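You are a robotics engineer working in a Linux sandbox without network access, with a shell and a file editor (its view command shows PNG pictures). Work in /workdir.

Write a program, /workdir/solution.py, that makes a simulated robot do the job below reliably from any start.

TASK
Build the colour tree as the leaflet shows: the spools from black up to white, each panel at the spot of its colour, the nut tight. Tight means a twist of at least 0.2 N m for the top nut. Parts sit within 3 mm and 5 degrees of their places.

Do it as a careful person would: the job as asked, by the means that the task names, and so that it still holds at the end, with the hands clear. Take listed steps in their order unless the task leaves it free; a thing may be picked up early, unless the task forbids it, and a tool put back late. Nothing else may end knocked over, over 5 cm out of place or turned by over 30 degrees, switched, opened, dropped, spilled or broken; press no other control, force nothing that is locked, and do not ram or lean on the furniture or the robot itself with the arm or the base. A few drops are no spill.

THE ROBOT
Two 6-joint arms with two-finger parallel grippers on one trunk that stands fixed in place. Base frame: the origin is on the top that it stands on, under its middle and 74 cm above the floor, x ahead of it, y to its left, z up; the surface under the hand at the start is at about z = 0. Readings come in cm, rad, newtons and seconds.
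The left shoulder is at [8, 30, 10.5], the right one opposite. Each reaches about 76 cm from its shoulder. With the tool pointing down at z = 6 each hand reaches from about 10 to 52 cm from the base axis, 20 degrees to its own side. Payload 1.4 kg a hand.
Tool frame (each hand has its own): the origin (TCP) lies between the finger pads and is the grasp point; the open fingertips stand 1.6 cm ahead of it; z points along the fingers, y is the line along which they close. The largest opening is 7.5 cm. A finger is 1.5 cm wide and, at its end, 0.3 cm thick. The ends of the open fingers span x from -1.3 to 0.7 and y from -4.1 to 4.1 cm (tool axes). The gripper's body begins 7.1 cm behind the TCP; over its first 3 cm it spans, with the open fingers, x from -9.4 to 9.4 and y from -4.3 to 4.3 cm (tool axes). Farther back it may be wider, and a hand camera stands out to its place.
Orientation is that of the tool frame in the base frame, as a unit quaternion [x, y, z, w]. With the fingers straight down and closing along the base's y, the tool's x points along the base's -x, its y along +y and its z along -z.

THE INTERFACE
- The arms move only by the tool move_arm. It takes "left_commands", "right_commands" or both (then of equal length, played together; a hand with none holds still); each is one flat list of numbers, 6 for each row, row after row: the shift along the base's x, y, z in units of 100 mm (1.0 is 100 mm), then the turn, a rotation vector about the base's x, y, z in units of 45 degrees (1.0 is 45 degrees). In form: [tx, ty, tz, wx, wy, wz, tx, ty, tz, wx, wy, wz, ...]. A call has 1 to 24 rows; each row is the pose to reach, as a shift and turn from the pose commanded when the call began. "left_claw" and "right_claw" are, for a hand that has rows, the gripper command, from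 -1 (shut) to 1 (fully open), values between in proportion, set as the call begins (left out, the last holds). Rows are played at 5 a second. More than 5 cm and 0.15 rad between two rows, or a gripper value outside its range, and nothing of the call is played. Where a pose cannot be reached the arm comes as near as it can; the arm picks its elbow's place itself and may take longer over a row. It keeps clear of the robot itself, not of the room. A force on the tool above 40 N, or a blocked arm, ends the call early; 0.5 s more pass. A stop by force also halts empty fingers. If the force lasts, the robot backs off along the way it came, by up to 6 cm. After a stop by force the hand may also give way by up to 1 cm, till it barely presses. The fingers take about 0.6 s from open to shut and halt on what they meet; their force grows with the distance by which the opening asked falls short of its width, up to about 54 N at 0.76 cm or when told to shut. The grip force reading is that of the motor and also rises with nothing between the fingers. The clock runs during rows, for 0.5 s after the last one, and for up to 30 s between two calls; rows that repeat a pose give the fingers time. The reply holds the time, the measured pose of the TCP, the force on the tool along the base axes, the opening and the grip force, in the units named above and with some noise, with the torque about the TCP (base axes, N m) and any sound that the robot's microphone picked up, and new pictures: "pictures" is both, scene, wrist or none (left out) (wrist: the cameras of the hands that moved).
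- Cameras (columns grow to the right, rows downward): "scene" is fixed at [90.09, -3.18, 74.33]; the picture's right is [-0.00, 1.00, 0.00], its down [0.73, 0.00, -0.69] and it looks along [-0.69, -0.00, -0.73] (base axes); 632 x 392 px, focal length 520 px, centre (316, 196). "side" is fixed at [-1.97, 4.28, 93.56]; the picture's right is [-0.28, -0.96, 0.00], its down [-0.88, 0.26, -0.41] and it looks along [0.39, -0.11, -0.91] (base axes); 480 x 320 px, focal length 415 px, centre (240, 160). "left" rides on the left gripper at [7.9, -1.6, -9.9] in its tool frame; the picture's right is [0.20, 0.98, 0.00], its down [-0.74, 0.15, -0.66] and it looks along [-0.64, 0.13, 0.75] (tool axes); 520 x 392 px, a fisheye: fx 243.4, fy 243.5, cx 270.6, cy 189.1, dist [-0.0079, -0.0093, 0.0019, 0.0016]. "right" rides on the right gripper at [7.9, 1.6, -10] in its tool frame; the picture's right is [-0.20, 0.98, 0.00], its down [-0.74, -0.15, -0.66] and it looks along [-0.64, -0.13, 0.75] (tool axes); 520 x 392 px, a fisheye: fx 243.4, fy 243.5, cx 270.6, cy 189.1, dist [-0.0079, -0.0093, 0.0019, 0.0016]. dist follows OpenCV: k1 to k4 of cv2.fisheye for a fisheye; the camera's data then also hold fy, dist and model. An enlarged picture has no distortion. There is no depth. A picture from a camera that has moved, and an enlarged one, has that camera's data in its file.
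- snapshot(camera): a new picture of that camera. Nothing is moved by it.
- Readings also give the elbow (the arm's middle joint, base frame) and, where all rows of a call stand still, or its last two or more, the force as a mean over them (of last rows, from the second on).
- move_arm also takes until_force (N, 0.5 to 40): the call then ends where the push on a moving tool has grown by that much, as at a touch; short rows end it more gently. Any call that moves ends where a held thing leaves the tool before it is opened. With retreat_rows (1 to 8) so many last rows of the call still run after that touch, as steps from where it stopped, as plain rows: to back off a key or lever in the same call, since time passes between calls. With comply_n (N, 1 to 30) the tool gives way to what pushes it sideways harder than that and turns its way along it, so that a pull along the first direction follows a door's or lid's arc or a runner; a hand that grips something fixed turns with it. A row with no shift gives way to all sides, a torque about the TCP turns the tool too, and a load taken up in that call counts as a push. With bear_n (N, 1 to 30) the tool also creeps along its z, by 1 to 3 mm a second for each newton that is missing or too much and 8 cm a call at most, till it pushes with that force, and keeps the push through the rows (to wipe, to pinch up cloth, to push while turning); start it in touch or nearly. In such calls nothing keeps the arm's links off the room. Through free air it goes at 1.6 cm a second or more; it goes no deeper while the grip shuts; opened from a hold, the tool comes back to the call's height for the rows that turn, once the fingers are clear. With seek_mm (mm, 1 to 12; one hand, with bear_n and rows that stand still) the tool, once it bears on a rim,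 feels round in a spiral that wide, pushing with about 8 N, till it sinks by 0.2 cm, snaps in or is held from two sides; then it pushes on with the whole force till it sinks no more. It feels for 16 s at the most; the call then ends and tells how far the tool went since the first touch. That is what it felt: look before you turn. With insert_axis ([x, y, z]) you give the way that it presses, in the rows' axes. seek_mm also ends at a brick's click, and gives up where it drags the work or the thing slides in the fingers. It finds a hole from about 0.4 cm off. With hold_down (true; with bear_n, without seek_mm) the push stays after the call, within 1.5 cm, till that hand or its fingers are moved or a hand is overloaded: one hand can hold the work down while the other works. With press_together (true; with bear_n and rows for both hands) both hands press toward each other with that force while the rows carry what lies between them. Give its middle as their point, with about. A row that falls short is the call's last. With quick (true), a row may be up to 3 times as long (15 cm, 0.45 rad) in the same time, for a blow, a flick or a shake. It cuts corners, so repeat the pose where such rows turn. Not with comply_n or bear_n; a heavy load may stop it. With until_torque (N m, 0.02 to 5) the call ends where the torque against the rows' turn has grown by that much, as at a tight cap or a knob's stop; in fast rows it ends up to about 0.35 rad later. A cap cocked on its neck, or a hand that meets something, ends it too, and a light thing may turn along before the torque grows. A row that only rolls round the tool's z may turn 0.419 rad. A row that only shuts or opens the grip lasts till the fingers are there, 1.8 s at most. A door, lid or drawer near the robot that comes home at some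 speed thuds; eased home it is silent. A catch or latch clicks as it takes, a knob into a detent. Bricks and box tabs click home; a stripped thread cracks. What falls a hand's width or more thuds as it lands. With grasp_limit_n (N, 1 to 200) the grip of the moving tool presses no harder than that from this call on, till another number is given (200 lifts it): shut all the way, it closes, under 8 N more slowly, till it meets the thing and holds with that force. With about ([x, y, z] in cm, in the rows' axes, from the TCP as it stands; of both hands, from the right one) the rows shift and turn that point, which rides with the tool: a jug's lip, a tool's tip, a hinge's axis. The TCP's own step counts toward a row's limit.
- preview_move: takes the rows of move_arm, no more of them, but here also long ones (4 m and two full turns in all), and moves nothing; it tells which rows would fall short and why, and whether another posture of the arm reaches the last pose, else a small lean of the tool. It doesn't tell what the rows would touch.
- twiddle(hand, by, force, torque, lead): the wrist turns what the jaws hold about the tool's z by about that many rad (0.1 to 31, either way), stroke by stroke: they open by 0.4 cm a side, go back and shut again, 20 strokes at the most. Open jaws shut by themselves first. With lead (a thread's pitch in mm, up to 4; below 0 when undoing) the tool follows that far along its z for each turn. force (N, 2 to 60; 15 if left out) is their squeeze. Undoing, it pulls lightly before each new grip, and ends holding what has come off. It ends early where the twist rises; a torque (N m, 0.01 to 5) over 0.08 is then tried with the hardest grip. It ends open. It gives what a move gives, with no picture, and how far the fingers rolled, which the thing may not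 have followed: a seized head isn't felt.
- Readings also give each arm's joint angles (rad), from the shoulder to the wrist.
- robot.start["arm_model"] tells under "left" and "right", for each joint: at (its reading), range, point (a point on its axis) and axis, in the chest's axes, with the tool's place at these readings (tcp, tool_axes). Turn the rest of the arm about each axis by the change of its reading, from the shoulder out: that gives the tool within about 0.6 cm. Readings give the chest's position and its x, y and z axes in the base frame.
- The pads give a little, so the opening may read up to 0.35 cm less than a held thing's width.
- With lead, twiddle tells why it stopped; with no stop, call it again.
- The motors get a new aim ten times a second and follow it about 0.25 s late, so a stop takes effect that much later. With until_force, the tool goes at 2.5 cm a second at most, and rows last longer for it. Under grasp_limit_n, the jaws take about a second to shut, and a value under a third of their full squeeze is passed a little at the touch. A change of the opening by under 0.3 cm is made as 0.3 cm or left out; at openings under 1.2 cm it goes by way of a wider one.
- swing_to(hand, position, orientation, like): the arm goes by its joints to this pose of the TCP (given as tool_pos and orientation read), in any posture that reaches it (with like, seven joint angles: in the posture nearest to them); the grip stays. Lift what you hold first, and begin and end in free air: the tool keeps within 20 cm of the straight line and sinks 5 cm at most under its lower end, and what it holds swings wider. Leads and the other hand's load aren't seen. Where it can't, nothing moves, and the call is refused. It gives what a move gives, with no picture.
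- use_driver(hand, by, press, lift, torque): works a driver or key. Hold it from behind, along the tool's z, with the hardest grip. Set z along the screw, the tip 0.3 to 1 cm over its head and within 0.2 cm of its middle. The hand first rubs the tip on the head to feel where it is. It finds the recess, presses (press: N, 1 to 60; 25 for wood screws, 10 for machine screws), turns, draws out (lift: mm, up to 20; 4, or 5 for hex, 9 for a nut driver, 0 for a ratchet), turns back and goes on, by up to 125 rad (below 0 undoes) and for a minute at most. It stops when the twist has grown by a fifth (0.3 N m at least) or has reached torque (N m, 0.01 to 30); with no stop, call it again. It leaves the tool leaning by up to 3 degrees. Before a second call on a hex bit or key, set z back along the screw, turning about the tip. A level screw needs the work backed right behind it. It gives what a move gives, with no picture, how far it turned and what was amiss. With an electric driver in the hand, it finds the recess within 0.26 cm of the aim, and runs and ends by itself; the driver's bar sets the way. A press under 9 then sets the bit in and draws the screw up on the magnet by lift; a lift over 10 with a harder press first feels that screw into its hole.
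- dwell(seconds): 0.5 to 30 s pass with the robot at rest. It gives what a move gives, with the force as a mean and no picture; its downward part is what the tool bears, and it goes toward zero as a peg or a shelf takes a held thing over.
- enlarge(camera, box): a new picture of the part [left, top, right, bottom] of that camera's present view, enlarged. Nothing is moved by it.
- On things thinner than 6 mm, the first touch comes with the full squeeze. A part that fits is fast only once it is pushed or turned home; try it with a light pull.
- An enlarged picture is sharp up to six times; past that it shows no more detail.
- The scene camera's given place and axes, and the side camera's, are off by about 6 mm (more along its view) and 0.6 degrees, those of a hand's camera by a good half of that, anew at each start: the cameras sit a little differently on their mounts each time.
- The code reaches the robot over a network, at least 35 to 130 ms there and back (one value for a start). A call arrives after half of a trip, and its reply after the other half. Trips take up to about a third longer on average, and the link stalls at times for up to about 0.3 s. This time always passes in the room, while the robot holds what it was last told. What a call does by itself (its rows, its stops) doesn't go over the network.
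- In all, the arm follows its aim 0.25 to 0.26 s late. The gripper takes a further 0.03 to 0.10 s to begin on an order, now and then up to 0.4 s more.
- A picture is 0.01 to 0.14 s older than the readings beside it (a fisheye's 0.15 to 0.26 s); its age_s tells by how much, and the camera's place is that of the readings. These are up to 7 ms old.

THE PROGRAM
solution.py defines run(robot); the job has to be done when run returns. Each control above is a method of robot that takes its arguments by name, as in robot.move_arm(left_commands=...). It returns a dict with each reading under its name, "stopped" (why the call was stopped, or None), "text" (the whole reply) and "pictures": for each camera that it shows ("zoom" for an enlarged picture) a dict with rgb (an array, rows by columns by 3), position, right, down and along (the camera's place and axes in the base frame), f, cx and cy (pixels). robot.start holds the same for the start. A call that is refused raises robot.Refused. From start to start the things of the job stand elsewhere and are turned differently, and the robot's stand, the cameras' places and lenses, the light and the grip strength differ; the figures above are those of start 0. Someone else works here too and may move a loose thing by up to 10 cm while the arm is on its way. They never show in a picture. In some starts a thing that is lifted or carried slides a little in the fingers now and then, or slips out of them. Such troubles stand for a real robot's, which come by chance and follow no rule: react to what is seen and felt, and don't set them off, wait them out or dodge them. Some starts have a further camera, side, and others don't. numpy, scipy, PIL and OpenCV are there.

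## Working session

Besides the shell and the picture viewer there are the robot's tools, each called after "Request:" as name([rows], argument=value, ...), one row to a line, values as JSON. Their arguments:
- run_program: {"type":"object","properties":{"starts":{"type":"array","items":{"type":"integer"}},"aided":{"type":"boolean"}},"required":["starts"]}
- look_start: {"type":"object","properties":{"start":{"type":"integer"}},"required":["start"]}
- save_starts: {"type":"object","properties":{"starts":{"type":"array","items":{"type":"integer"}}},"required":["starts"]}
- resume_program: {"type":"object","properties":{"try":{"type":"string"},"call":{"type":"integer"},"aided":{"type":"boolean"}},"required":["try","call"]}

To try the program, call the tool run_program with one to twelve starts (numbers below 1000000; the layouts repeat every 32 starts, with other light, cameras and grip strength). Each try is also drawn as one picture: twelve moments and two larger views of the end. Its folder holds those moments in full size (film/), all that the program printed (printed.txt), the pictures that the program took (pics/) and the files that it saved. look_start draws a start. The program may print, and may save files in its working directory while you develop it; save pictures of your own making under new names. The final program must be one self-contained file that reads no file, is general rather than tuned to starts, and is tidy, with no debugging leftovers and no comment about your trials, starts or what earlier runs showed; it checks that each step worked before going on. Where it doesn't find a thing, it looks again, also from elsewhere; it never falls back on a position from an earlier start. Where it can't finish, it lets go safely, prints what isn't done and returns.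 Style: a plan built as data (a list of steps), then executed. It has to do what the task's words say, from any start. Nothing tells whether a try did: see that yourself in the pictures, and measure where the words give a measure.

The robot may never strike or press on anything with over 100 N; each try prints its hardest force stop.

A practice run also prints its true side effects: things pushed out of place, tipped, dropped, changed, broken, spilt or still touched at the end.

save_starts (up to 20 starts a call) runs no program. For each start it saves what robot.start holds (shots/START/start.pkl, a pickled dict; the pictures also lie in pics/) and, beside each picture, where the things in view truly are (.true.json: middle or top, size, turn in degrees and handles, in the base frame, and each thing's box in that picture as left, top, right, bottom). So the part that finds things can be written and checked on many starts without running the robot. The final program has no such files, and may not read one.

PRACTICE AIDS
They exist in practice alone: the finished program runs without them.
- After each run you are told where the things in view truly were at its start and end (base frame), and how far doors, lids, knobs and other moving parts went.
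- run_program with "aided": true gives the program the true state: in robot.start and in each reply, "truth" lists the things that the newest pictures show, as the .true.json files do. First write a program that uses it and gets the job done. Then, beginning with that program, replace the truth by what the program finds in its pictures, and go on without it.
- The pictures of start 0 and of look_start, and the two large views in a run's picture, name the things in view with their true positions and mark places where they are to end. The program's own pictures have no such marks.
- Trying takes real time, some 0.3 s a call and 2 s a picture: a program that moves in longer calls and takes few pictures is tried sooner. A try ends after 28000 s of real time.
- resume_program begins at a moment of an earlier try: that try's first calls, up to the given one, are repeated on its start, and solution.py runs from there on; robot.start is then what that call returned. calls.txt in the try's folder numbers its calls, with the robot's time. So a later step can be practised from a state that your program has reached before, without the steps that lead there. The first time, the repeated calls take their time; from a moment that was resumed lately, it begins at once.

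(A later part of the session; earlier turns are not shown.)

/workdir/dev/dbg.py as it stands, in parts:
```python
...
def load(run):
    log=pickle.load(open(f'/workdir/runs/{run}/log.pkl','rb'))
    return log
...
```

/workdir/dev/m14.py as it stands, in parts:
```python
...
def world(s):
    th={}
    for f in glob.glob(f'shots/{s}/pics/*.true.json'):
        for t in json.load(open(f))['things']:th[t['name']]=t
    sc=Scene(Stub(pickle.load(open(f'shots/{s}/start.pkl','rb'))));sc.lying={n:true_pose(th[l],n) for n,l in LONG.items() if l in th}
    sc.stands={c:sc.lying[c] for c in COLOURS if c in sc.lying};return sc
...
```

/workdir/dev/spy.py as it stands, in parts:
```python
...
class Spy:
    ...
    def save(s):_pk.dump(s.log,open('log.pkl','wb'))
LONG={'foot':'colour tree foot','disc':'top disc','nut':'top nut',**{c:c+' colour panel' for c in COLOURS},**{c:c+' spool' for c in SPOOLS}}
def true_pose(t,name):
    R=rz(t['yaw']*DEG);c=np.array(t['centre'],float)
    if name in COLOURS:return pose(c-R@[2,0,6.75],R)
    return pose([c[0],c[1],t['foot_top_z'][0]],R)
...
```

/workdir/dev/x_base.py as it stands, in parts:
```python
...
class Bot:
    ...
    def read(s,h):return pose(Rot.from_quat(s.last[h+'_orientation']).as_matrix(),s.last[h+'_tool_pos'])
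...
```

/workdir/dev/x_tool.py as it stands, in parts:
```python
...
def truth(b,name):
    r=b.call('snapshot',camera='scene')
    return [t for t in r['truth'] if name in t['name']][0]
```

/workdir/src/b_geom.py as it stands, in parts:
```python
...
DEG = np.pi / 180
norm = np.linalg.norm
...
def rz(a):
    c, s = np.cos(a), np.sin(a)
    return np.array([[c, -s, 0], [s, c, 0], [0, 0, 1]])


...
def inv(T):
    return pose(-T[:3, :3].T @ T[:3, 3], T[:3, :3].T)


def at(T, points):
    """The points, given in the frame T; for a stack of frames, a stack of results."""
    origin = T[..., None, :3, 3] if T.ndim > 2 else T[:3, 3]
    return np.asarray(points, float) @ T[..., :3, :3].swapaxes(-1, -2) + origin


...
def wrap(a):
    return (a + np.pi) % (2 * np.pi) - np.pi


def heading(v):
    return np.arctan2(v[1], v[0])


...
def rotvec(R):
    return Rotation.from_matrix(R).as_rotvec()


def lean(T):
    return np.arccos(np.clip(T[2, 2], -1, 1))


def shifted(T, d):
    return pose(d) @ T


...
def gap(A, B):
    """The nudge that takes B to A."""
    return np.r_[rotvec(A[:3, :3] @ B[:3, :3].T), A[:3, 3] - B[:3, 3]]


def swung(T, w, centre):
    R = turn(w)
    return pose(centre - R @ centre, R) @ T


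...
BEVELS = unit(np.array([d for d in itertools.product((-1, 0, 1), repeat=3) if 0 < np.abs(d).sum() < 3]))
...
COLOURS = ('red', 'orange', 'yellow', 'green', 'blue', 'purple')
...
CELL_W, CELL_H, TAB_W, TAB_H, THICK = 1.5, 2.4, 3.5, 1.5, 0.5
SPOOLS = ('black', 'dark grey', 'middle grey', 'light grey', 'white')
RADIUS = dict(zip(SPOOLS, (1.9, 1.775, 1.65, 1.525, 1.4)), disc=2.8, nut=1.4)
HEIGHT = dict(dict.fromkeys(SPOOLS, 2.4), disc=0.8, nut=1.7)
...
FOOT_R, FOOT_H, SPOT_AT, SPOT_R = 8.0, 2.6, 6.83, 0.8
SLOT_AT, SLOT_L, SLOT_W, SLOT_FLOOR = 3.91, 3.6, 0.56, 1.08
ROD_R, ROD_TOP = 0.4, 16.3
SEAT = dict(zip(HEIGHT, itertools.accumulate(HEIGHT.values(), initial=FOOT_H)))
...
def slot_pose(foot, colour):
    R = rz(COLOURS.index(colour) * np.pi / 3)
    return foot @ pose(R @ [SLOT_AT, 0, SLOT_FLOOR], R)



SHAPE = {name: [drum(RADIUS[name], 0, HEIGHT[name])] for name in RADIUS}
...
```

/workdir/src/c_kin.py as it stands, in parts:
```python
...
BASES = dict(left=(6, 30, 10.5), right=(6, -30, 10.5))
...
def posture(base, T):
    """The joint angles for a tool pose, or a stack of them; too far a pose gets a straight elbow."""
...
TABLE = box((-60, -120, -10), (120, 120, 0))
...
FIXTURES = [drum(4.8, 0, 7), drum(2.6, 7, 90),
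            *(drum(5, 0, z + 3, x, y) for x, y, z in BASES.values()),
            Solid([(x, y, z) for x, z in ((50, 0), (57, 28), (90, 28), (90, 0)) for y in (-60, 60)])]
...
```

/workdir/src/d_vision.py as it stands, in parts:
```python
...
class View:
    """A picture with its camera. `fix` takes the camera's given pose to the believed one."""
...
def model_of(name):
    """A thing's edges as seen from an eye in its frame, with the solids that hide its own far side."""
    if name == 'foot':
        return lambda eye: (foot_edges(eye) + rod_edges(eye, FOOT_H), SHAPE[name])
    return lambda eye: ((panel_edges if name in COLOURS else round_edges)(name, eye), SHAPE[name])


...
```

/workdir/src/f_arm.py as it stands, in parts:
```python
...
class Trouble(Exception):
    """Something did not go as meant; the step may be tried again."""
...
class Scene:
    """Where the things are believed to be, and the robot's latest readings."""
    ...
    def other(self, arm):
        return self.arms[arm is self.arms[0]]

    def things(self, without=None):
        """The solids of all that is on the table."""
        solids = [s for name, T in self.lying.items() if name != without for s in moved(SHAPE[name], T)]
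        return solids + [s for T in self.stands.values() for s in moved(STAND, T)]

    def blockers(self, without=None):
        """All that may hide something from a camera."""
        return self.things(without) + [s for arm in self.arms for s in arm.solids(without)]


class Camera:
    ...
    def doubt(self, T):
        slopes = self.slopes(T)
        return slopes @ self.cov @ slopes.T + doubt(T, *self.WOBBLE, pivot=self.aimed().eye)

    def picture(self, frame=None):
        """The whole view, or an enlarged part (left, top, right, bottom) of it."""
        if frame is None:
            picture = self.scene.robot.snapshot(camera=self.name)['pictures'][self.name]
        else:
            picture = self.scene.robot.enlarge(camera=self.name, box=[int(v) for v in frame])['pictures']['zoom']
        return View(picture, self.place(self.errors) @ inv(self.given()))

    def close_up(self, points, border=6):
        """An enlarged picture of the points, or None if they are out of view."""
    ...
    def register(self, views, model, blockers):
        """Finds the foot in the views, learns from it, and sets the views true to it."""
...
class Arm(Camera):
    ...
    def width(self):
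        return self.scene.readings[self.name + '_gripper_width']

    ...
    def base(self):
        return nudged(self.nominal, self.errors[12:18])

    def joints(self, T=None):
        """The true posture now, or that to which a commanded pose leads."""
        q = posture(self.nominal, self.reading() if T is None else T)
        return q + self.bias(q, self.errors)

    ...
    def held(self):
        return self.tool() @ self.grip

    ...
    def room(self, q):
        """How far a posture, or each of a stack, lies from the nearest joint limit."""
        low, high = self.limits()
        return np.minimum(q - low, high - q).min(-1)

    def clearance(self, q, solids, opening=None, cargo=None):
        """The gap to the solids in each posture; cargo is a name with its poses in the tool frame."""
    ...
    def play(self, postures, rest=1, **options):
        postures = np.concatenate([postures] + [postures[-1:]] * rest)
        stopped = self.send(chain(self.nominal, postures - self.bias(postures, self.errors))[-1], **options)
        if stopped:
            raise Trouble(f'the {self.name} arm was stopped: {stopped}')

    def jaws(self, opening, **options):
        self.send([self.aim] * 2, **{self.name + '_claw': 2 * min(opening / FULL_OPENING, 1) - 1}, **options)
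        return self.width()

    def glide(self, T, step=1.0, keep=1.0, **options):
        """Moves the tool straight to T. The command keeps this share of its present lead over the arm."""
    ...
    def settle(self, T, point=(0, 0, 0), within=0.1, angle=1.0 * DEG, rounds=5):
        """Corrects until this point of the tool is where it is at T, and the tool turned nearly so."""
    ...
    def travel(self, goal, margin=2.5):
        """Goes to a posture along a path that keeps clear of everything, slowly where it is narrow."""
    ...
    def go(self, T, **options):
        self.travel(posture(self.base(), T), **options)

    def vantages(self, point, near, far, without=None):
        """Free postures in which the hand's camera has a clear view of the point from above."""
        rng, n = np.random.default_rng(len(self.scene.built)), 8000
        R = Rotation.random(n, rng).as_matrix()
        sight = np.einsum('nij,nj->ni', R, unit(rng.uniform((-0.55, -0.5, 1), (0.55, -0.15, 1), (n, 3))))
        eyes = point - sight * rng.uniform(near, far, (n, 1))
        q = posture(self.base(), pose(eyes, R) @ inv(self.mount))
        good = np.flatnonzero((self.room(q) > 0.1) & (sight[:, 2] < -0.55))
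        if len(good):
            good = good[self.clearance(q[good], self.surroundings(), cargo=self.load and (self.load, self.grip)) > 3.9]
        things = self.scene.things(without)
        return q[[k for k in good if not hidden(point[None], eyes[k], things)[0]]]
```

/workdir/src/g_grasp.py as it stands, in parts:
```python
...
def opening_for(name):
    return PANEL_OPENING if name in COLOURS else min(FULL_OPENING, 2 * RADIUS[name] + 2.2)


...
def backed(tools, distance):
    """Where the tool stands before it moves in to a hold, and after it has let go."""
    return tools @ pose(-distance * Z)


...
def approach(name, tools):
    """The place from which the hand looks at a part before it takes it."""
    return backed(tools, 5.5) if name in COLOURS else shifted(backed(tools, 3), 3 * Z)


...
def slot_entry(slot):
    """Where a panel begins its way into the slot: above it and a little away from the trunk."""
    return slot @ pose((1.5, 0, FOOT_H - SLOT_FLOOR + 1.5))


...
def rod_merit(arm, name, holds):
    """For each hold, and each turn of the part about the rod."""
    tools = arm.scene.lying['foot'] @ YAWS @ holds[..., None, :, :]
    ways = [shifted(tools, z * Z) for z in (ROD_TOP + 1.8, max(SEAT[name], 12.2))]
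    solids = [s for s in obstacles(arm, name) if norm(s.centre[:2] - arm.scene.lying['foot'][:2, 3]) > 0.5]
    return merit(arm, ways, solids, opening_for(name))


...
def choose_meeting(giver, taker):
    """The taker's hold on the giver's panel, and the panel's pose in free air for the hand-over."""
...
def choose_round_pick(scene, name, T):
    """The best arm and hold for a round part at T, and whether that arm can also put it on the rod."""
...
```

```bash
cd /workdir; cat src/g_grasp.py dev/e6.py dev/spy.py dev/lib.py dev/m14.py
```

```text
# ---------------------------------------------------------------- choosing how to hold a part
# A hold is the tool's pose in the part's frame. A way is a few tool poses that must all be free.

YAWS = pose(R=np.array([rz(a) for a in np.radians(np.arange(0, 360, 12))]))
TIP_ABOVE = dict(dict.fromkeys(SPOOLS, 0.5), disc=0.0, nut=0.55)
PANEL_OPENING, PANEL_RELEASE = 3.0, 1.8
HAND_OVER_COST = 0.8


def opening_for(name):
    return PANEL_OPENING if name in COLOURS else min(FULL_OPENING, 2 * RADIUS[name] + 2.2)


def round_hold(name, tilt):
    R = ry(np.pi - tilt)
    return pose((0, 0, TIP_ABOVE[name]) - R @ (0.6, 0, FINGERTIP), R)


def backed(tools, distance):
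    """Where the tool stands before it moves in to a hold, and after it has let go."""
    return tools @ pose(-distance * Z)


@functools.lru_cache
def panel_holds(colour):
    """Holds with both pads well on the panel's faces, and what each is worth for pushing it home."""
    upper = itertools.product(np.arange(-60, 76, 15), np.arange(-1, 4, 0.8), np.arange(12.6, 6, -1.1))
    lower = itertools.product((-135, -90, 90, 135, 180), (-0.5, 1.5), (1.5, 3, 5, 8))
    holds = np.array([pose((x, 0, z), ry(np.pi - a * DEG) @ rz(roll))
                      for a, x, z in (*upper, *lower) for roll in (0, np.pi)])
    pads = at(holds, [(0, 0, 1.3), (-1.2, 0, 0), (0.6, 0, 0), (0, 0, -0.5)])
    on_face = (clearance(pads[:, :, None], 0, SHAPE[colour]) < 0.01).all(-1)
    body = hand_solids(PANEL_OPENING, 0)[4:] + [box((6, -3, -13), (11, 3, -8))]
    balls = load_balls(colour)
    free = clearance(at(np.linalg.inv(holds), balls[:, :3]), balls[:, 3], body) > 1.3
    holds = holds[on_face & free]
    depth = (clearance(at(holds, [(-0.5, 0, -1.3), (-0.5, 0, -2.2)])[:, :, None], 0, SHAPE[colour]) < 0.01).sum(-1)
    return holds, 0.08 * depth - 0.1 * (np.abs(holds[:, 0, 3]) - 0.5).clip(0)


def beside(hold, holds):
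    """For each of the holds, whether a second hand has room there while one hand is at `hold`."""
    balls = hand_balls(PANEL_OPENING, 0)
    balls = balls[balls[:, 1] >= 0]
    hand = hand_solids(PANEL_OPENING, 0)[2:] + [box((6, -3, -13), (10.5, 3, -8.3))]
    return clearance(at(inv(hold) @ holds, balls[:, :3]), balls[:, 3], hand, 1.3) > 1.2


@functools.lru_cache
def hold_pairs(colour):
    holds = panel_holds(colour)[0]
    return np.array([beside(hold, holds) for hold in holds])


def merit(arm, ways, solids, opening):
    """For each way, how comfortably the arm follows it: up to 1.5, or -inf if it cannot."""
    q = posture(arm.base(), np.stack(np.broadcast_arrays(*ways), -3))
    room = arm.room(q).min(-1) / 0.2
    free = np.zeros(room.shape)
    if (room > 0).any():
        free[room > 0] = arm.clearance(q[room > 0], solids, opening).min(-1)
    least = np.minimum(room, free)
    return np.where(least > 0.05, least.clip(0, 1) + 0.1 * room.clip(0, 2.5) + 0.1 * free.clip(0, 2.5), -np.inf)


def obstacles(arm, name):
    return arm.scene.things(name) + arm.scene.fixtures


def approach(name, tools):
    """The place from which the hand looks at a part before it takes it."""
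    return backed(tools, 5.5) if name in COLOURS else shifted(backed(tools, 3), 3 * Z)


def pick_merit(arm, name, tools):
    solids = obstacles(arm, name) + ([TABLE] if name in COLOURS else [])
    return merit(arm, [approach(name, tools), tools, shifted(tools, 3 * Z)], solids, opening_for(name))


def slot_entry(slot):
    """Where a panel begins its way into the slot: above it and a little away from the trunk."""
    return slot @ pose((1.5, 0, FOOT_H - SLOT_FLOOR + 1.5))


def slot_merit(arm, colour, holds):
    slot = slot_pose(arm.scene.lying['foot'], colour)
    ways = [slot_entry(slot) @ holds, shifted(slot @ holds, 2.2 * Z), slot @ holds, backed(slot @ holds, 3.5)]
    return merit(arm, ways, obstacles(arm, colour) + [TABLE], PANEL_RELEASE)


def rod_merit(arm, name, holds):
    """For each hold, and each turn of the part about the rod."""
    tools = arm.scene.lying['foot'] @ YAWS @ holds[..., None, :, :]
    ways = [shifted(tools, z * Z) for z in (ROD_TOP + 1.8, max(SEAT[name], 12.2))]
    solids = [s for s in obstacles(arm, name) if norm(s.centre[:2] - arm.scene.lying['foot'][:2, 3]) > 0.5]
    return merit(arm, ways, solids, opening_for(name))


def panel_values(scene, colour, hand_overs):
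    """For each arm and hold, how good the best way into the slot is, with so many hand-overs at most."""
    holds, worth = panel_holds(colour)
    values = np.array([slot_merit(arm, colour, holds) + worth for arm in scene.arms])
    for _ in range(hand_overs):
        passed = np.where(hold_pairs(colour), values[::-1, None], -np.inf).max(-1)
        values = np.maximum(values, np.minimum(passed, 1.5) + 0.5 * worth - HAND_OVER_COST)
    return values


def choose_panel_pick(scene, colour):
    holds = panel_holds(colour)[0]
    picks = np.array([pick_merit(arm, colour, scene.lying[colour] @ holds) for arm in scene.arms])
    for hand_overs in (0, 3):
        total = picks + panel_values(scene, colour, hand_overs)
        if total.max() > 3 - HAND_OVER_COST:
            break
    side, k = np.unravel_index(total.argmax(), total.shape)
    if np.isinf(total[side, k]):
        raise Trouble('no hand can reach it')
    return scene.arms[side], holds[k]


def choose_meeting(giver, taker):
    """The taker's hold on the giver's panel, and the panel's pose in free air for the hand-over."""
    scene, colour, given = giver.scene, giver.load, inv(giver.grip)
    holds = panel_holds(colour)[0]
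    values = np.where(beside(given, holds), panel_values(scene, colour, 2)[scene.arms.index(taker)], -np.inf)
    rng, n = np.random.default_rng(2), 5000
    places = pose(rng.uniform((20, -14, 24), (38, 14, 38), (n, 3)), Rotation.random(n, rng).as_matrix()) @ pose(-7 * Z)
    solids = scene.things() + scene.fixtures
    gives = merit(giver, [places @ given, backed(places @ given, 5.5)], solids, PANEL_OPENING)
    places, gives = places[gives > 1.2], gives[gives > 1.2]
    for k in np.argsort(-values)[:min(30, np.isfinite(values).sum())]:
        takes = merit(taker, [places @ holds[k], backed(places @ holds[k], 5.5)], solids, PANEL_OPENING)
        total = gives + takes - 0.01 * places[:, 2, 3]
        for j in np.argsort(-total)[:min(8, (takes > 1.1).sum())]:
            other = giver.solids(colour, posture(giver.base(), places[j] @ given))
            if taker.clearance(posture(taker.base(), places[j] @ holds[k]), other, PANEL_OPENING) > 0.6:
                return holds[k], places[j]
    raise Trouble('there is no way to hand it over')


def choose_round_pick(scene, name, T):
    """The best arm and hold for a round part at T, and whether that arm can also put it on the rod."""
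    holds = np.array([round_hold(name, tilt * DEG) for tilt in (10, 18, 25, 31, 37, 42)])
    picks = np.array([pick_merit(arm, name, T @ YAWS @ holds[:, None]) for arm in scene.arms])
    places = np.array([rod_merit(arm, name, holds).max(-1, keepdims=True) for arm in scene.arms])
    direct = (picks + places).max() > 1.5
    total = picks + places if direct else picks
    side, k, yaw = np.unravel_index(total.argmax(), total.shape)
    if np.isinf(total.max()):
        raise Trouble('no hand can reach it')
    return scene.arms[side], YAWS[yaw] @ holds[k], direct
def park_q(arm,out=0.5):
    return np.array([out*np.sign(arm.nominal[1,3]),-0.6,1.5,1.2,0,0])
def run(robot):
    r=Spy(robot)
    try:main(r)
    except Exception:print(_tb.format_exc())
    r.save()
def main(r):
    sc=Scene(r)
    for arm in sc.arms:
        T=arm.tool();q=arm.joints()
        path=[]
        for up in np.arange(1,15,1.5):
            for tilt in np.arange(0,60,1)*DEG:
                qq=posture(arm.base(),shifted(swung(T,-tilt*(rz(q[0])@Y),T[:3,3]),up*Z))
                if arm.room(qq)>0:break
            path.append(qq)
        arm.play(np.array(path),rest=0)
    for arm in sc.arms:arm.travel(park_q(arm))
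    r.log.append(('mark','tiles',{}))
    for cam in sc.fixed:
        cam.picture();v=cam.aimed()
        for y in (-45,-15,15,45):
            for x in (14,40):
                cam.close_up(np.array([(x+a,y+b,z) for a in(-14,14) for b in(-16,16) for z in (0,4)]))
    for n,l in LONG.items():
        if l in r.truth:sc.lying[n]=true_pose(r.truth[l],n)
        else:print('missing',n)
    sc.stands={c:sc.lying[c] for c in COLOURS if c in sc.lying}
    foot=sc.lying['foot']
    def model(eye):return foot_edges(eye)+rod_edges(eye,FOOT_H),SHAPE['foot']
    P=np.concatenate([s.corners for s in moved(SHAPE['foot'],foot)])
    r.log.append(('mark','fixed',{}))
    for cam in sc.fixed:
        v=cam.close_up(P,12);f=v and cam.register([v],model,sc.blockers('foot'))
        print(cam.name,f and (round(f.support,2),f.count))
    for arm in sc.arms:
        r.log.append(('mark','calib',{}))
        t0=_time.process_time();Q=arm.vantages(at(foot,4*Z),24,45,'foot');print(arm.name,len(Q),round(_time.process_time()-t0,1))
        seen=[arm.joints()];out=[]
        for k in range(6):
            d=norm(Q[:,None]-np.array(seen),axis=-1).min(1);q=Q[d.argmax() if k else d.argmin()];seen.append(q)
            arm.travel(q,margin=3.9)
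            vs=[arm.picture()];z=arm.close_up(P,25 if k<2 else 10);vs+=[z] if z else []
            f=arm.register(vs,model,sc.blockers('foot'))
            out.append(f and (round(float(f.support),2),round(float(norm(gap(f.T,foot)[3:])),2),round(float(norm(gap(f.T,foot)[:3])/DEG),1)))
        print(out);print(' off',arm.errors[:12]/DEG,'mount',arm.errors[21:],np.sqrt(np.diag(arm.cov))[21:])
        r.log.append(('mark','scan',{}))
        for a in (-1,-0.35,0.35,1):
            T=arm.base()@pose(R=rz(a))@pose((24,0,13),ry(np.pi-28*DEG));q=posture(arm.base(),T)
            if arm.room(q)>0 and arm.clearance(q[None],arm.surroundings())[0]>2:
                arm.travel(q);arm.picture();arm.picture((140,0,400,200))
            else:print('skip',a,arm.room(q))
        arm.travel(park_q(arm))


# ---- dev only: logs every call for replay
import pickle as _pk, traceback as _tb, time as _time
class Spy:
    def __init__(s,robot):
        s._r=robot;s.start=robot.start;s.Refused=robot.Refused;s.log=[('start',{},robot.start)];s.truth={}
        s._see(robot.start)
    def _see(s,r):
        for t in r.get('truth',[]) or []:s.truth[t['name']]=t
    def __getattr__(s,name):
        f=getattr(s._r,name)
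        def g(**k):
            try:r=f(**k)
            except s.Refused as e:
                s.log.append((name,k,'REFUSED '+str(e)));raise
            s._see(r)
            slim={a:b for a,b in r.items() if a!='text' or name!='move_arm' or r.get('stopped') or 'sound' in b or 'seek_mm' in k}
            if r.get('pictures'):slim['pictures']={c:dict(p,rgb=cv2.imencode('.png',np.ascontiguousarray(p['rgb']),[cv2.IMWRITE_PNG_COMPRESSION,1])[1]) for c,p in r['pictures'].items()}
            s.log.append((name,dict(k),slim));return r
        return g
    def save(s):_pk.dump(s.log,open('log.pkl','wb'))
LONG={'foot':'colour tree foot','disc':'top disc','nut':'top nut',**{c:c+' colour panel' for c in COLOURS},**{c:c+' spool' for c in SPOOLS}}
def true_pose(t,name):
    R=rz(t['yaw']*DEG);c=np.array(t['centre'],float)
    if name in COLOURS:return pose(c-R@[2,0,6.75],R)
    return pose([c[0],c[1],t['foot_top_z'][0]],R)
np.set_printoptions(precision=2,suppress=True,linewidth=170)
import glob as _g
for _f in sorted(_g.glob('/workdir/src/*.py'))+['/workdir/dev/spy.py','/workdir/dev/dbg.py']:exec(compile(open(_f).read(),_f,'exec'))
exec(open('dev/lib.py').read())
def world(s):
    th={}
    for f in glob.glob(f'shots/{s}/pics/*.true.json'):
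        for t in json.load(open(f))['things']:th[t['name']]=t
    sc=Scene(Stub(pickle.load(open(f'shots/{s}/start.pkl','rb'))));sc.lying={n:true_pose(th[l],n) for n,l in LONG.items() if l in th}
    sc.stands={c:sc.lying[c] for c in COLOURS if c in sc.lying};return sc
def desc(h):return f"{np.degrees(np.arctan2(h[0,2],-h[2,2])):.0f}{'+' if h[1,1]>0 else '-'}"
if __name__=='__main__':
  print({c:len(panel_holds(c)[0]) for c in COLOURS})
  for s in map(int,sys.argv[1:]):
    sc=world(s);o=[];t=time.time();foot=sc.lying['foot']
    for n in SPOOLS+('yellow','orange','red','purple','blue','green','disc','nut'):
        if n not in sc.lying:o.append(n[:3]+'?');continue
        try:
            if n in RADIUS:
                arm,h,direct=choose_round_pick(sc,n,sc.lying[n])
                o.append(f"{arm.name[0]}{np.degrees(np.arccos(-h[2,2])):.0f}:{pick_merit(arm,n,sc.lying[n]@h[None])[0]:.1f}"+(f"/{rod_merit(arm,n,h).max():.1f}" if direct else 'R'))
                sc.lying[n]=shifted(foot,SEAT[n]*Z)
            else:
                arm,h=choose_panel_pick(sc,n);d=f"{n[:3]} {arm.name[0]}{desc(h)}:{pick_merit(arm,n,sc.lying[n]@h[None])[0]:.1f}";del sc.lying[n]
                for k in range(4):
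                    m=slot_merit(arm,n,h[None])[0]
                    if m>0:break
                    arm.load,arm.grip=n,inv(h);h,P=choose_meeting(arm,sc.other(arm));arm.load=None;arm=sc.other(arm);d+=f">{arm.name[0]}{desc(h)}"
                o.append(d+f"/{m:.1f}");sc.lying[n]=slot_pose(foot,n)
        except Trouble as e:o.append(f'{n} FAIL {e}')
    print(s,' '.join(o),round(time.time()-t))
```

View /workdir/start0/pics/000_scene.png

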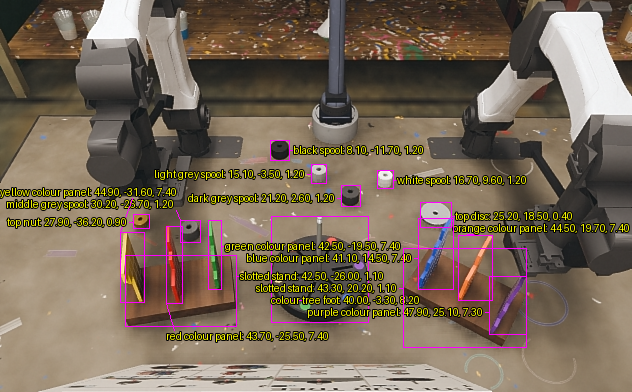

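```bash
cd /workdir; export OMP_NUM_THREADS=1 OPENBLAS_NUM_THREADS=1; ls runs shots dev; cat dev/dbg.py; python3 - <<'E'
exec(open('dev/m14.py').read().split("if __name__")[0])
for s in range(16):
    sc=world(s)
    print(s,' '.join(f"{n[:3]}({T[0,3]:.0f},{T[1,3]:.0f}"+(f",{np.degrees(heading(T[:3,0])):.0f})" if n in COLOURS or n=='foot' else ')') for n,T in sc.lying.items()))
E
```

```text
dev:
album.py
dbg.py
e1.py
e2.py
e3.py
e4.py
e5.py
e6.py
fake.py
kin0.py
lib.py
m1.py
m10.py
m11.py
m12.py
m13.py
m14.py
m2.py
m3.py
m4.py
m5.py
m6.py
m7.py
m8.py
m9.py
spy.py
x_base.py
x_tool.py
x_vis.py

runs:
002_start0
003_start0
004_start0
005_start0
006_start3
006_start9
007_start0
008_start0
008_start10
008_start13
008_start15
008_start2
008_start5
008_start6
008_start8

shots:
0
1
10
11
12
13
14
15
2
3
4
5
6
7
8
9
import pickle,json,glob,time,sys
def draw(view,model,T,blockers=(),scale=1,im=None,col=None):
    if im is None:im=cv2.resize(np.uint8(np.clip(255*(view.rgb/255)**.8,0,255)),None,fx=scale,fy=scale,interpolation=cv2.INTER_CUBIC)
    s=Samples(view,model,T,blockers)
    if len(s.uv):
        o,w=s.candidates(3);m=(w*np.exp(-.5*o**2)).max(1)
        for u,k in zip(s.uv,m):
            cv2.circle(im,tuple(np.int32(((u+.5)*scale-.5)*16)),16,col or ((0,255,0) if k>.5 else (255,255,0) if k>.2 else (255,0,255)),-1,cv2.LINE_AA,4)
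    return im
def sheet(ims,path,cols=3):
    h=max(i.shape[0] for i in ims);w=max(i.shape[1] for i in ims);rows=(len(ims)+cols-1)//cols
    M=np.zeros((h*rows,w*cols,3),np.uint8)
    for k,i in enumerate(ims):M[k//cols*h:k//cols*h+i.shape[0],k%cols*w:k%cols*w+i.shape[1]]=i
    cv2.imwrite(path,M[...,::-1])
np.set_printoptions(precision=2,suppress=True,linewidth=170)

def load(run):
    log=pickle.load(open(f'/workdir/runs/{run}/log.pkl','rb'))
    return log
def pic(p):
    return p if p['rgb'].ndim==3 else dict(p,rgb=cv2.imdecode(p['rgb'],cv2.IMREAD_COLOR))
class Stub:
    def __init__(s,start):s.start=start
def truths(run):
    th={}
    for n,k,r in load(run):
        if isinstance(r,dict):
            for t in r.get('truth') or []:th.setdefault(t['name'],t)
    return {n:true_pose(th[l],n) for n,l in LONG.items() if l in th}
class Replay:
    class Refused(Exception):pass
    class Done(BaseException):pass
    def __init__(s,run,upto=None):
        s.log=[e for e in load(run) if e[0]!='mark'];s.start=s.log[0][2];s.i=0;s.upto=upto or len(s.log)-1
    def __getattr__(s,name):
        def g(**k):
            if s.i>=s.upto:raise s.Done('end')
            s.i+=1;n,kk,r=s.log[s.i]
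            if n!=name or kk.get('camera')!=k.get('camera'):raise s.Done(f'diverged at {s.i}: {n} vs {name}')
            if isinstance(r,str):raise s.Refused(r)
            return dict(r,text=r.get('text',''),pictures={c:pic(p) for c,p in (r.get('pictures') or {}).items()})
        return g
0 foo(40,-3,161) dis(25,18) nut(28,-36) red(42,-26,11) ora(43,21,-33) yel(43,-32,11) gre(41,-20,11) blu(39,16,-33) pur(46,26,-33) bla(8,-12) dar(21,3) mid(30,-27) lig(15,-4) whi(17,10)
1 foo(38,10,-97) dis(21,14) nut(22,-17) red(42,-12,12) ora(43,40,6) yel(44,-18,12) gre(41,-6,12) blu(44,34,6) pur(43,46,6) bla(19,-8) dar(27,25) mid(24,-1) lig(23,7) whi(38,26)
2 foo(37,19,78) dis(12,48) nut(14,-6) red(40,-5,0) ora(40,44,-4) yel(40,-11,0) gre(40,1,0) blu(39,38,-4) pur(40,51,-4) bla(19,1) dar(16,29) mid(20,-13) lig(29,5) whi(31,34)
3 foo(32,4,-79) dis(49,50) nut(14,-14) red(37,-16,26) ora(42,31,-45) yel(40,-22,26) gre(34,-11,26) blu(38,26,-45) pur(47,35,-45) bla(23,-11) dar(25,20) mid(26,-28) lig(15,-3) whi(14,26)
4 foo(38,9,-178) dis(27,34) nut(25,-24) red(37,-14,-16) ora(41,32,-5) yel(35,-20,-16) gre(39,-8,-16) blu(41,27,-6) pur(42,39,-6) bla(15,-5) dar(29,25) mid(17,-18) lig(18,8) whi(17,26)
5 foo(34,17,86) dis(20,48) nut(24,-22) red(40,-4,35) ora(43,45,-36) yel(43,-9,35) gre(36,1,35) blu(40,40,-36) pur(47,50,-36) bla(8,14) dar(24,35) mid(16,2) lig(14,12) whi(29,40)
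6 foo(21,-6,175) dis(6,13) nut(20,-49) red(42,-37,0) ora(41,21,13) yel(42,-43,0) gre(42,-30,0) blu(42,15,13) pur(39,27,13) bla(14,-19) dar(46,-8) mid(24,-31) lig(36,-16) whi(21,9)
7 foo(39,13,31) dis(23,9) nut(35,-31) red(44,-11,22) ora(42,40,9) yel(46,-17,22) gre(41,-5,22) blu(43,34,9) pur(41,46,9) bla(31,-12) dar(22,17) mid(19,-19) lig(21,-4) whi(26,39)
8 foo(37,-28,-16) dis(16,-3) nut(18,-57) red(40,-59,52) ora(35,-4,-38) yel(45,-62,52) gre(35,-55,52) blu(31,-8,-38) pur(39,1,-38) bla(15,-38) dar(16,-21) mid(17,-48) lig(25,-47) whi(10,-17)
9 foo(34,7,87) dis(38,45) nut(16,-22) red(43,-18,28) ora(43,28,-24) yel(46,-23,28) gre(40,-12,28) blu(41,22,-24) pur(46,33,-24) bla(28,-8) dar(15,5) mid(24,-21) lig(21,-2) whi(21,7)
10 foo(39,-7,8) dis(15,21) nut(24,-33) red(37,-31,8) ora(35,23,-21) yel(38,-37,8) gre(36,-25,8) blu(33,17,-21) pur(37,29,-21) bla(16,-7) dar(24,-6) mid(26,-25) lig(11,-16) whi(17,5)
11 foo(31,12,-91) dis(19,45) nut(6,-12) red(42,-13,23) ora(43,32,-34) yel(45,-19,23) gre(40,-7,23) blu(39,27,-34) pur(46,38,-34) bla(22,-0) dar(28,24) mid(16,-9) lig(44,14) whi(15,27)
12 foo(39,21,173) dis(31,62) nut(22,-10) red(38,-1,31) ora(36,43,5) yel(41,-6,31) gre(34,4,31) blu(37,37,5) pur(36,49,5) bla(21,3) dar(18,33) mid(13,-2) lig(20,22) whi(19,41)
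13 foo(41,24,88) dis(11,50) nut(14,-9) red(41,-6,24) ora(41,47,-14) yel(44,-11,24) gre(39,0,24) blu(40,41,-14) pur(43,53,-14) bla(22,3) dar(28,49) mid(20,-4) lig(38,12) whi(32,40)
14 foo(36,2,-24) dis(30,35) nut(30,-40) red(40,-26,25) ora(43,26,-19) yel(42,-32,25) gre(37,-21,25) blu(41,20,-19) pur(45,32,-19) bla(27,-17) dar(14,19) mid(12,-14) lig(20,-7) whi(23,18)
15 foo(33,24,84) dis(13,51) nut(24,-18) red(42,3,12) ora(34,46,-26) yel(43,-3,12) gre(40,9,12) blu(31,40,-26) pur(37,51,-26) bla(28,0) dar(17,24) mid(11,2) lig(24,8) whi(19,40)
```

```bash
cd /workdir; export OMP_NUM_THREADS=1; cat build.sh dev/fake.py; python3 - <<'E'
import json,glob
f=sorted(glob.glob('shots/0/pics/*scene*.true.json'))[0]
for t in json.load(open(f))['things']:
    if any(k in t['name'] for k in ('foot','red','nut','stand','leaf')):print(t)
E
tail -5 runs/008_start0/calls.txt | cut -c1-200
```

```text
#!/bin/bash
# build.sh            -> final program
# build.sh dev/exp.py -> program + spy + experiment
cd /workdir
if [ -z "$1" ]; then cat src/*.py > solution.py; else cat src/*.py dev/spy.py "$@" > solution.py; fi
python3 -c "import ast;ast.parse(open('solution.py').read())"
# kinematic stand-in for syntax checks: no pictures that mean anything
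exec(open('/workdir/solution.py').read())
import pickle,glob,json,sys
class Fake:
    class Refused(Exception):pass
    def __init__(s,n):
        s.start=pickle.load(open(f'/workdir/shots/{n}/start.pkl','rb'));s.now={k:v for k,v in s.start.items() if k!='pictures'};s.rows=0
        th={}
        for f in glob.glob(f'/workdir/shots/{n}/pics/*.true.json'):
            for t in json.load(open(f))['things']:th[t['name']]=t
        s.start['truth']=list(th.values())
        s.T={h:pose(s.now[h+'_tool_pos'],Rotation.from_quat(s.now[h+'_orientation']).as_matrix()) for h in BASES}
    def move_arm(s,**k):
        for h in BASES:
            if h+'_commands' in k:
                T0=p=s.T[h]
                for row in np.reshape(k[h+'_commands'],(-1,6)):
                    T=nudged(T0,np.r_[row[3:]*45*DEG,row[:3]*10]);g=gap(T,p);p=T;s.rows+=1
                    assert norm(g[:3])<.15 and norm(g[3:])<5,g
                s.T[h]=T;s.now[h+'_tool_pos']=T[:3,3];s.now[h+'_orientation']=Rotation.from_matrix(T[:3,:3]).as_quat()
            if h+'_claw' in k:s.now[h+'_gripper_width']=(k[h+'_claw']+1)*3.75
        return dict(s.now,stopped=None,pictures={},text='')
    def snapshot(s,camera):return dict(pictures={camera:s.start['pictures'][camera]})
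    def enlarge(s,camera,box):return dict(pictures={'zoom':s.start['pictures'][camera]})
if __name__=='__main__':
    import os;os.chdir('/tmp')
    for n in sys.argv[1:]:
        f=Fake(n);t=_time.time();run(f);print('rows',f.rows,round(_time.time()-t,1))
{'name': 'colour tree foot', 'centre': [40.0, -3.3, 8.2], 'size': [16.0, 16.0, 16.3], 'yaw': 161.0, 'tilt': 0, 'foot_top_z': [0.0, 16.3], 'box': [271, 216, 368, 322]}
{'name': 'red colour panel', 'centre': [43.7, -25.5, 7.4], 'size': [7.5, 0.5, 13.5], 'yaw': 11.0, 'tilt': 2, 'foot_top_z': [0.6, 14.1], 'box': [166, 226, 182, 303]}
{'name': 'top nut', 'centre': [27.9, -36.2, 0.9], 'size': [2.8, 2.8, 1.7], 'yaw': -19.0, 'tilt': 0, 'foot_top_z': [0.0, 1.7], 'box': [133, 214, 149, 228]}
{'name': 'slotted stand', 'centre': [43.3, 20.2, 1.1], 'size': [9.5, 17.0, 2.2], 'yaw': -33.0, 'tilt': 0, 'foot_top_z': [0.0, 2.2], 'box': [403, 248, 526, 347]}
{'name': 'slotted stand', 'centre': [42.5, -26.0, 1.1], 'size': [9.5, 17.0, 2.2], 'yaw': 11.0, 'tilt': 0, 'foot_top_z': [0.0, 2.2], 'box': [125, 255, 236, 326]}
89 123.6 s enlarge
90 125.8 s move_arm
91 125.9 s snapshot
92 126.0 s enlarge
93 129.9 s move_arm
```

```bash
cd /workdir; cat > src/h_skills.py <<'E'


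# ---------------------------------------------------------------- looking at a thing

def corners(name, T):
    return at(T, np.concatenate([solid.corners for solid in SHAPE[name]]))


def pictures(camera, *regions):
    """The camera's whole view, then an enlarged one of each set of points."""
    return [view for view in [camera.picture()] + [camera.close_up(points, 14) for points in regions] if view]


def resting_doubt(name, T, shift):
    if name in COLOURS:
        return doubt(T, [shift, shift, 0.1], np.radians([3, 1, 4]), axes=T[:3, :3])
    return doubt(T, [shift, shift, 0.03], 0.1 * DEG)


def grip_doubt(arm):
    """A held part lies flat between the pads, but it may have slid or turned along them."""
    tool = arm.tool()
    return doubt(arm.held(), [0.4, 0.15, 0.4], np.radians([1, 4, 1]), tool[:3, 3], tool[:3, :3])


def locate(camera, name, T, own):
    """The pose of a thing that is believed to be at T, give or take `own`."""
    views = pictures(camera, corners(name, T))
    found = fit(views, model_of(name), T, camera.doubt(T) + own, camera.scene.blockers(name))
    if found.support < 0.4 or found.count < 25:
        raise Trouble(f'the {name} part is not where it was')
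    return found.T


def watch(arm, focus=None):
    """Measures how the held part lies in the hand and, near the focus points, against the foot."""
    scene, name = arm.scene, arm.load
    regions = [corners(name, arm.held())] + ([] if focus is None else [corners('foot', scene.lying['foot']), focus])
    views = pictures(arm, *regions)
    found = fit(views, model_of(name), arm.held(), grip_doubt(arm), scene.blockers(name))
    if found.support < 0.4 or found.count < 25:
        raise Trouble('it is not seen in the hand')
    arm.grip = inv(arm.tool()) @ found.T
    if focus is not None:
        before = views[0].T
        if not arm.register(views, model_of('foot'), scene.blockers('foot')):
            raise Trouble('the foot is not where it was')
        arm.grip = inv(arm.tool()) @ views[0].T @ inv(before) @ found.T
    return arm.held()


# ---------------------------------------------------------------- taking a part

def thickness(name):
    return THICK if name in COLOURS else 2 * RADIUS[name]


def close_on(arm, name, T):
    if abs(arm.jaws(0, grasp_limit_n=200 if name in COLOURS else 25) - thickness(name) + 0.1) > 0.25:
        raise Trouble('the fingers did not get hold of it')
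    arm.load, arm.grip = name, inv(arm.tool()) @ T


def take(arm, name, hold):
    scene = arm.scene
    scene.other(arm).park()
    arm.jaws(opening_for(name))
    arm.go(approach(name, scene.lying[name] @ hold))
    T = scene.lying[name] = locate(arm, name, scene.lying[name], resting_doubt(name, scene.lying[name], 0.6))
    arm.settle(backed(T @ hold, 3), within=0.2, angle=2 * DEG)
    arm.settle(T @ hold, within=0.12, angle=2 * DEG)
    close_on(arm, name, T)
    del scene.lying[name]
    arm.glide(shifted(arm.tool(), 3.5 * T[:3, 2]), 0.6)


def hand_over(giver):
    name, taker = giver.load, giver.scene.other(giver)
    watch(giver)
    hold, place = choose_meeting(giver, taker)
    giver.go(place @ inv(giver.grip))
    taker.jaws(PANEL_OPENING)
    taker.go(backed(watch(giver) @ hold, 5.5))
    T = locate(taker, name, giver.held(), giver.doubt(giver.held()) + grip_doubt(giver))
    taker.settle(backed(T @ hold, 3), within=0.2, angle=2 * DEG)
    taker.settle(T @ hold, within=0.12, angle=2 * DEG)
    close_on(taker, name, T)
    giver.jaws(PANEL_OPENING)
    giver.load = None
    giver.glide(backed(giver.tool(), 5.5))
    giver.park()
    return taker


# ---------------------------------------------------------------- putting a part in its place

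def bring(arm, T, **options):
    return arm.settle(T @ inv(arm.grip), arm.grip[:3, 3], **options)


def steer(arm, T, focus, within):
    """Brings the held part to T, by what the camera sees of it and of the foot."""
    for _ in range(5):
        miss = gap(T, watch(arm, focus))
        if norm(miss[3:5]) < within and abs(miss[5]) < 0.2 and norm(miss[:3]) < 1.5 * DEG:
            return
        bring(arm, T, within=0.7 * within)


def let_go(arm, T, opening):
    scene, name = arm.scene, arm.load
    arm.jaws(opening)
    arm.load, scene.lying[name] = None, T
    scene.built.append(name)


def put_on_rod(arm):
    scene, name = arm.scene, arm.load
    axis = scene.lying['foot'] @ YAWS[rod_merit(arm, name, inv(arm.grip)).argmax()]
    tip = at(axis, (ROD_TOP + 0.5) * Z + 1.2 * BEVELS)
    arm.go(shifted(axis, (ROD_TOP + 1.8) * Z) @ inv(arm.grip))
    for _ in range(5):
        steer(arm, shifted(axis, (ROD_TOP + 0.5) * Z), tip, 0.1)
        arm.glide(shifted(axis, (ROD_TOP - 0.7) * Z) @ inv(arm.grip), 0.3)
        if watch(arm, tip)[2, 3] < ROD_TOP - 0.35:
            break
        arm.glide(shifted(arm.tool(), 1.2 * Z))
    else:
        raise Trouble('it does not go onto the rod')
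    heights = np.arange(ROD_TOP - 1.2, SEAT[name] + 0.15, -0.2)
    tools = np.array([shifted(axis, z * Z) @ inv(arm.grip) for z in heights])
    q = posture(arm.base(), tools)
    good = (arm.room(q) > 0) & (arm.clearance(q, scene.things() + [TABLE], opening_for(name)) > 0.3)
    last = np.argmin(np.r_[good, False]) - 1
    for k in range(last % 10, last + 1, 10):
        arm.glide(tools[k], 0.5)
    let_go(arm, shifted(axis, SEAT[name] * Z), opening_for(name))
    arm.glide(backed(arm.tool(), 5))


def put_in_slot(arm):
    scene, name = arm.scene, arm.load
    slot = slot_pose(scene.lying['foot'], name)
    depth = FOOT_H - SLOT_FLOOR
    mouth = at(slot, [(x, 0, depth + z) for x in (-2.2, 2.2) for z in (0, 1.5)])
    arm.go(slot_entry(slot) @ inv(arm.grip))
    for _ in range(6):
        steer(arm, shifted(slot, (depth + 0.35) * Z), mouth, 0.05)
        arm.glide(shifted(slot, (depth - 0.6) * Z) @ inv(arm.grip), 0.2)
        if watch(arm, mouth)[2, 3] < FOOT_H - 0.3:
            break
        arm.glide(shifted(arm.tool(), 1.0 * Z))
    else:
        raise Trouble('it does not go into its slot')
    arm.glide(shifted(slot, -0.3 * Z) @ inv(arm.grip), 0.3)
    watch(arm, mouth)
    let_go(arm, slot, PANEL_RELEASE)
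    arm.glide(backed(arm.tool(), 3.5))
E
python3 - <<'E'
import re
p='/workdir/src/f_arm.py';s=open(p).read()
s=s.replace('''    def vantages(self''','''    def park(self):
        """Draws the hand back and up, out of the other hand's way."""
        q = np.array([0.5 * np.sign(self.nominal[1, 3]), -0.6, 1.5, 1.2, 0, 0])
        if np.abs(self.joints() - q).max() > 0.15:
            self.travel(q)

    def rise(self):
        """Lifts the hand straight up from its start, leaning it outward as far as that needs."""
        T, outward, path = self.tool(), -rz(self.joints()[0]) @ Y, []
        for up in np.arange(1, 15, 1.5):
            q = posture(self.base(), np.array([shifted(swung(T, a * DEG * outward, T[:3, 3]), up * Z) for a in range(60)]))
            path.append(q[np.argmax(self.room(q) > 0)])
        self.play(np.array(path), rest=0)

    def vantages(self''')
open(p,'w').write(s)
E
cat > dev/harn.py <<'E'

# ---- dev harness: truth-based survey, state saving, error notes
import os as _os
R=None
def note(*a):print(f"[{len([e for e in R.log if e[0]!='mark'])-1}]",*a)
def terr(sc,name,T,ref=True):
    t=R.truth.get(LONG[name])
    if not t:return ''
    c=at(T,(2,0,6.75) if name in COLOURS else (0,0,HEIGHT[name]/2))
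    return f"err{c-np.array(t['centre'])} tilt {lean(T)/DEG:.1f}/{t['tilt']}"+(f" yaw {wrap(heading(T[:3,0])-t['yaw']*DEG)/DEG:.1f}" if name in COLOURS else '')
_fit=fit;FITS=[]
def fit(*a,**k):
    f=_fit(*a,**k);FITS.append(f"{f.support:.2f}/{f.count}");return f
def fits():
    s=' '.join(FITS[-3:]);FITS.clear();return s
_locate=locate
def locate(cam,name,T,own):
    FITS.clear()
    try:N=_locate(cam,name,T,own)
    except Trouble:note('locate failed',name,fits());raise
    note('locate',cam.name,name,fits(),'moved',gap(N,T)[3:],terr(cam.scene,name,N));return N
_watch=watch
def watch(arm,focus=None):
    FITS.clear();b=arm.held()
    try:N=_watch(arm,focus)
    except Trouble:note('watch failed',fits());raise
    foot=arm.scene.lying['foot'];ref=slot_pose(foot,arm.load) if arm.load in COLOURS else foot
    rel=inv(ref)@N
    note(' watch',fits(),'d',gap(N,b)[3:],*(('rel',rel[:3,3],(rotvec(rel[:3,:3])/DEG).round(1) if arm.load in COLOURS else '') if focus is not None else ()),terr(arm.scene,arm.load,N),'F',np.round(arm.scene.readings[arm.name+'_contact_force']));return N
def quick_survey(r,n=4):
    sc=Scene(r)
    for arm in sc.arms:arm.rise()
    for arm in sc.arms:arm.park()
    for cam in sc.fixed:cam.picture()
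    for k,l in LONG.items():
        if l in r.truth:sc.lying[k]=true_pose(r.truth[l],k)
        else:print('missing',k)
    sc.stands={c:sc.lying[c] for c in COLOURS if c in sc.lying}
    foot=sc.lying['foot'];P=corners('foot',foot)
    for cam in sc.fixed:
        v=cam.close_up(P,12);v and cam.register([v],model_of('foot'),sc.blockers('foot'))
    for arm in sc.arms:
        Q=arm.vantages(at(foot,4*Z),24,45,'foot');seen=[arm.joints()]
        for k in range(n):
            d=norm(Q[:,None]-np.array(seen),axis=-1).min(1);q=Q[d.argmax() if k else d.argmin()];seen.append(q)
            arm.travel(q,margin=3.9)
            vs=[arm.picture()];z=arm.close_up(P,25 if k<2 else 10);vs+=[z] if z else []
            arm.register(vs,model_of('foot'),sc.blockers('foot'))
        arm.park()
    return sc
def dump(sc,tag):
    st=dict(sc={k:v for k,v in sc.__dict__.items() if k not in('robot','arms','fixed','readings','fixtures')},cams={c.name:{k:v for k,v in c.__dict__.items() if k not in('scene',)} for c in sc.arms+sc.fixed})
    for c in st['cams'].values():c['lens']=dict(c['lens'].__dict__,rgb=None,smooth=None)
    _pk.dump(st,open(f'state_{tag}.pkl','wb'));note('state',tag)
def restore(r,path):
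    st=_pk.load(open(path,'rb'));sc=Scene.__new__(Scene);sc.__dict__.update(st['sc']);sc.robot,sc.readings,sc.fixtures=r,r.start,list(FIXTURES);sc.arms,sc.fixed=[],[]
    for n,d in st['cams'].items():
        c=(Arm if n in BASES else Camera).__new__(Arm if n in BASES else Camera);c.__dict__.update(d);c.scene=sc
        c.lens=View.__new__(View);c.lens.__dict__.update(d['lens']);(sc.arms if n in BASES else sc.fixed).append(c)
    return sc
def run(robot):
    global R
    R=Spy(robot)
    try:main(R)
    except Exception:print(_tb.format_exc()[-900:])
    R.save()
E
cat > dev/e7.py <<'E'
def main(r):
    sc=quick_survey(r);dump(sc,'survey')
    for n in SPOOLS[:2]:
        arm,h,direct=choose_round_pick(sc,n,sc.lying[n]);note(n,arm.name,direct)
        take(arm,n,h);note('width',arm.width());put_on_rod(arm);dump(sc,n)
E
./build.sh dev/harn.py dev/e7.py
```

```text
(no output)
```

Request:
run_program(starts=[0], aided=true)

```text
start 0: the program ran to its end; ended at 165 s after 120 calls; force stops 0; side effects: none; picture: runs/009_start0/film.png
truly, at the start (base frame, cm): colour tree foot middle [40.0, -3.3, 8.2], turned 161.0 degrees; black spool middle [8.1, -11.7, 1.2], turned -48.0 degrees; dark grey spool middle [21.2, 2.6, 1.2], turned 59.0 degrees; middle grey spool middle [30.2, -26.7, 1.2], turned -100.0 degrees; light grey spool middle [15.1, -3.5, 1.2], turned 4.0 degrees; white spool middle [16.7, 9.6, 1.2], turned -3.0 degrees; red colour panel middle [43.7, -25.5, 7.4], turned 11.0 degrees; orange colour panel middle [44.5, 19.7, 7.4], turned -33.0 degrees; yellow colour panel middle [44.9, -31.6, 7.4], turned 11.0 degrees; green colour panel middle [42.5, -19.5, 7.4], turned 11.0 degrees; blue colour panel middle [41.1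, 14.5, 7.4], turned -33.0 degrees; purple colour panel middle [47.9, 25.1, 7.3], turned -33.0 degrees; top disc middle [25.2, 18.5, 0.4], turned -100.0 degrees; top nut middle [27.9, -36.2, 0.9], turned -19.0 degrees; slotted stand middle [43.3, 20.2, 1.1], turned -33.0 degrees; slotted stand middle [42.5, -26.0, 1.1], turned 11.0 degrees
truly, at the end (base frame, cm): colour tree foot middle [40.0, -3.3, 8.2], turned 161.0 degrees; black spool middle [40.0, -3.3, 3.8], turned 17.0 degrees; dark grey spool middle [40.1, -3.3, 6.2], turned 41.0 degrees; middle grey spool middle [30.2, -26.7, 1.2], turned -100.0 degrees; light grey spool middle [15.1, -3.5, 1.2], turned 4.0 degrees; white spool middle [16.7, 9.6, 1.2], turned -3.0 degrees; red colour panel middle [43.7, -25.5, 7.4], turned 11.0 degrees; orange colour panel middle [44.5, 19.7, 7.4], turned -33.0 degrees; yellow colour panel middle [44.9, -31.6, 7.4], turned 11.0 degrees; green colour panel middle [42.5, -19.5, 7.4], turned 11.0 degrees; blue colour panel middle [41.1, 14.5, 7.4], turned -33.0 degrees; purple colour panel middle [47.9, 25.1, 7.3], turned -33.0 degrees; top disc middle [25.2, 18.5, 0.4], turned -100.0 degrees; top nut middle [27.9, -36.2, 0.9], turned -19.0 degrees; slotted stand middle [42.5, -26.0, 1.1], turned 11.0 degrees; leaflet middle [64.9, -8.3, 13.3], turned -89.0 degrees
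[39] state survey
[39] black left True
[44] locate left black 0.66/182 moved [ 0.37  0.36 -0.12] err[ 0.36  0.35 -0.12] tilt 0.3/0
[51] width 3.58
[56]  watch 0.63/141 0.89/475 d [-0.09  0.    0.41] rel [ 0.17  0.   18.71]  err[-0.09  0.1   0.11] tilt 2.7/1 F [-2.  2. -3.]
[65]  watch 0.64/165 0.91/498 d [ 0.04  0.04 -0.  ] rel [-0.07 -0.06 16.74]  err[-0.1   0.11  0.14] tilt 0.9/2 F [ 1. -1.  0.]
[70]  watch 0.69/181 0.91/529 d [ 0.02  0.   -0.09] rel [ 0.14 -0.05 15.24]  err[-0.11  0.07  0.14] tilt 1.0/2 F [ 3. -2.  1.]
[76] state black
[76] dark grey right True
[81] locate right dark grey 0.69/180 moved [ 0.29  0.21 -0.11] err[ 0.3   0.22 -0.11] tilt 0.3/0
[86] width 3.42
[91]  watch 0.64/145 0.87/434 d [-0.58 -0.12  0.4 ] rel [ 0.54  0.17 18.76]  err[-0.43 -0.09  0.26] tilt 3.1/1 F [-2. -2. -3.]
[100]  watch 0.68/170 0.89/430 d [ 0.27  0.03 -0.18] rel [-0.28 -0.14 16.61]  err[-0.16 -0.06  0.11] tilt 1.1/3 F [2. 2. 1.]
[109]  watch 0.65/167 0.88/425 d [ 0.02 -0.07  0.01] rel [-0.07 -0.   16.74]  err[-0.14 -0.01  0.14] tilt 0.3/1 F [-0. -1. -2.]
[114]  watch 0.64/192 0.89/464 d [-0.02  0.03  0.  ] rel [ 0.02  0.08 15.57]  err[-0.14 -0.06  0.17] tilt 0.3/1 F [2. 1. 1.]
[120] state dark grey
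```

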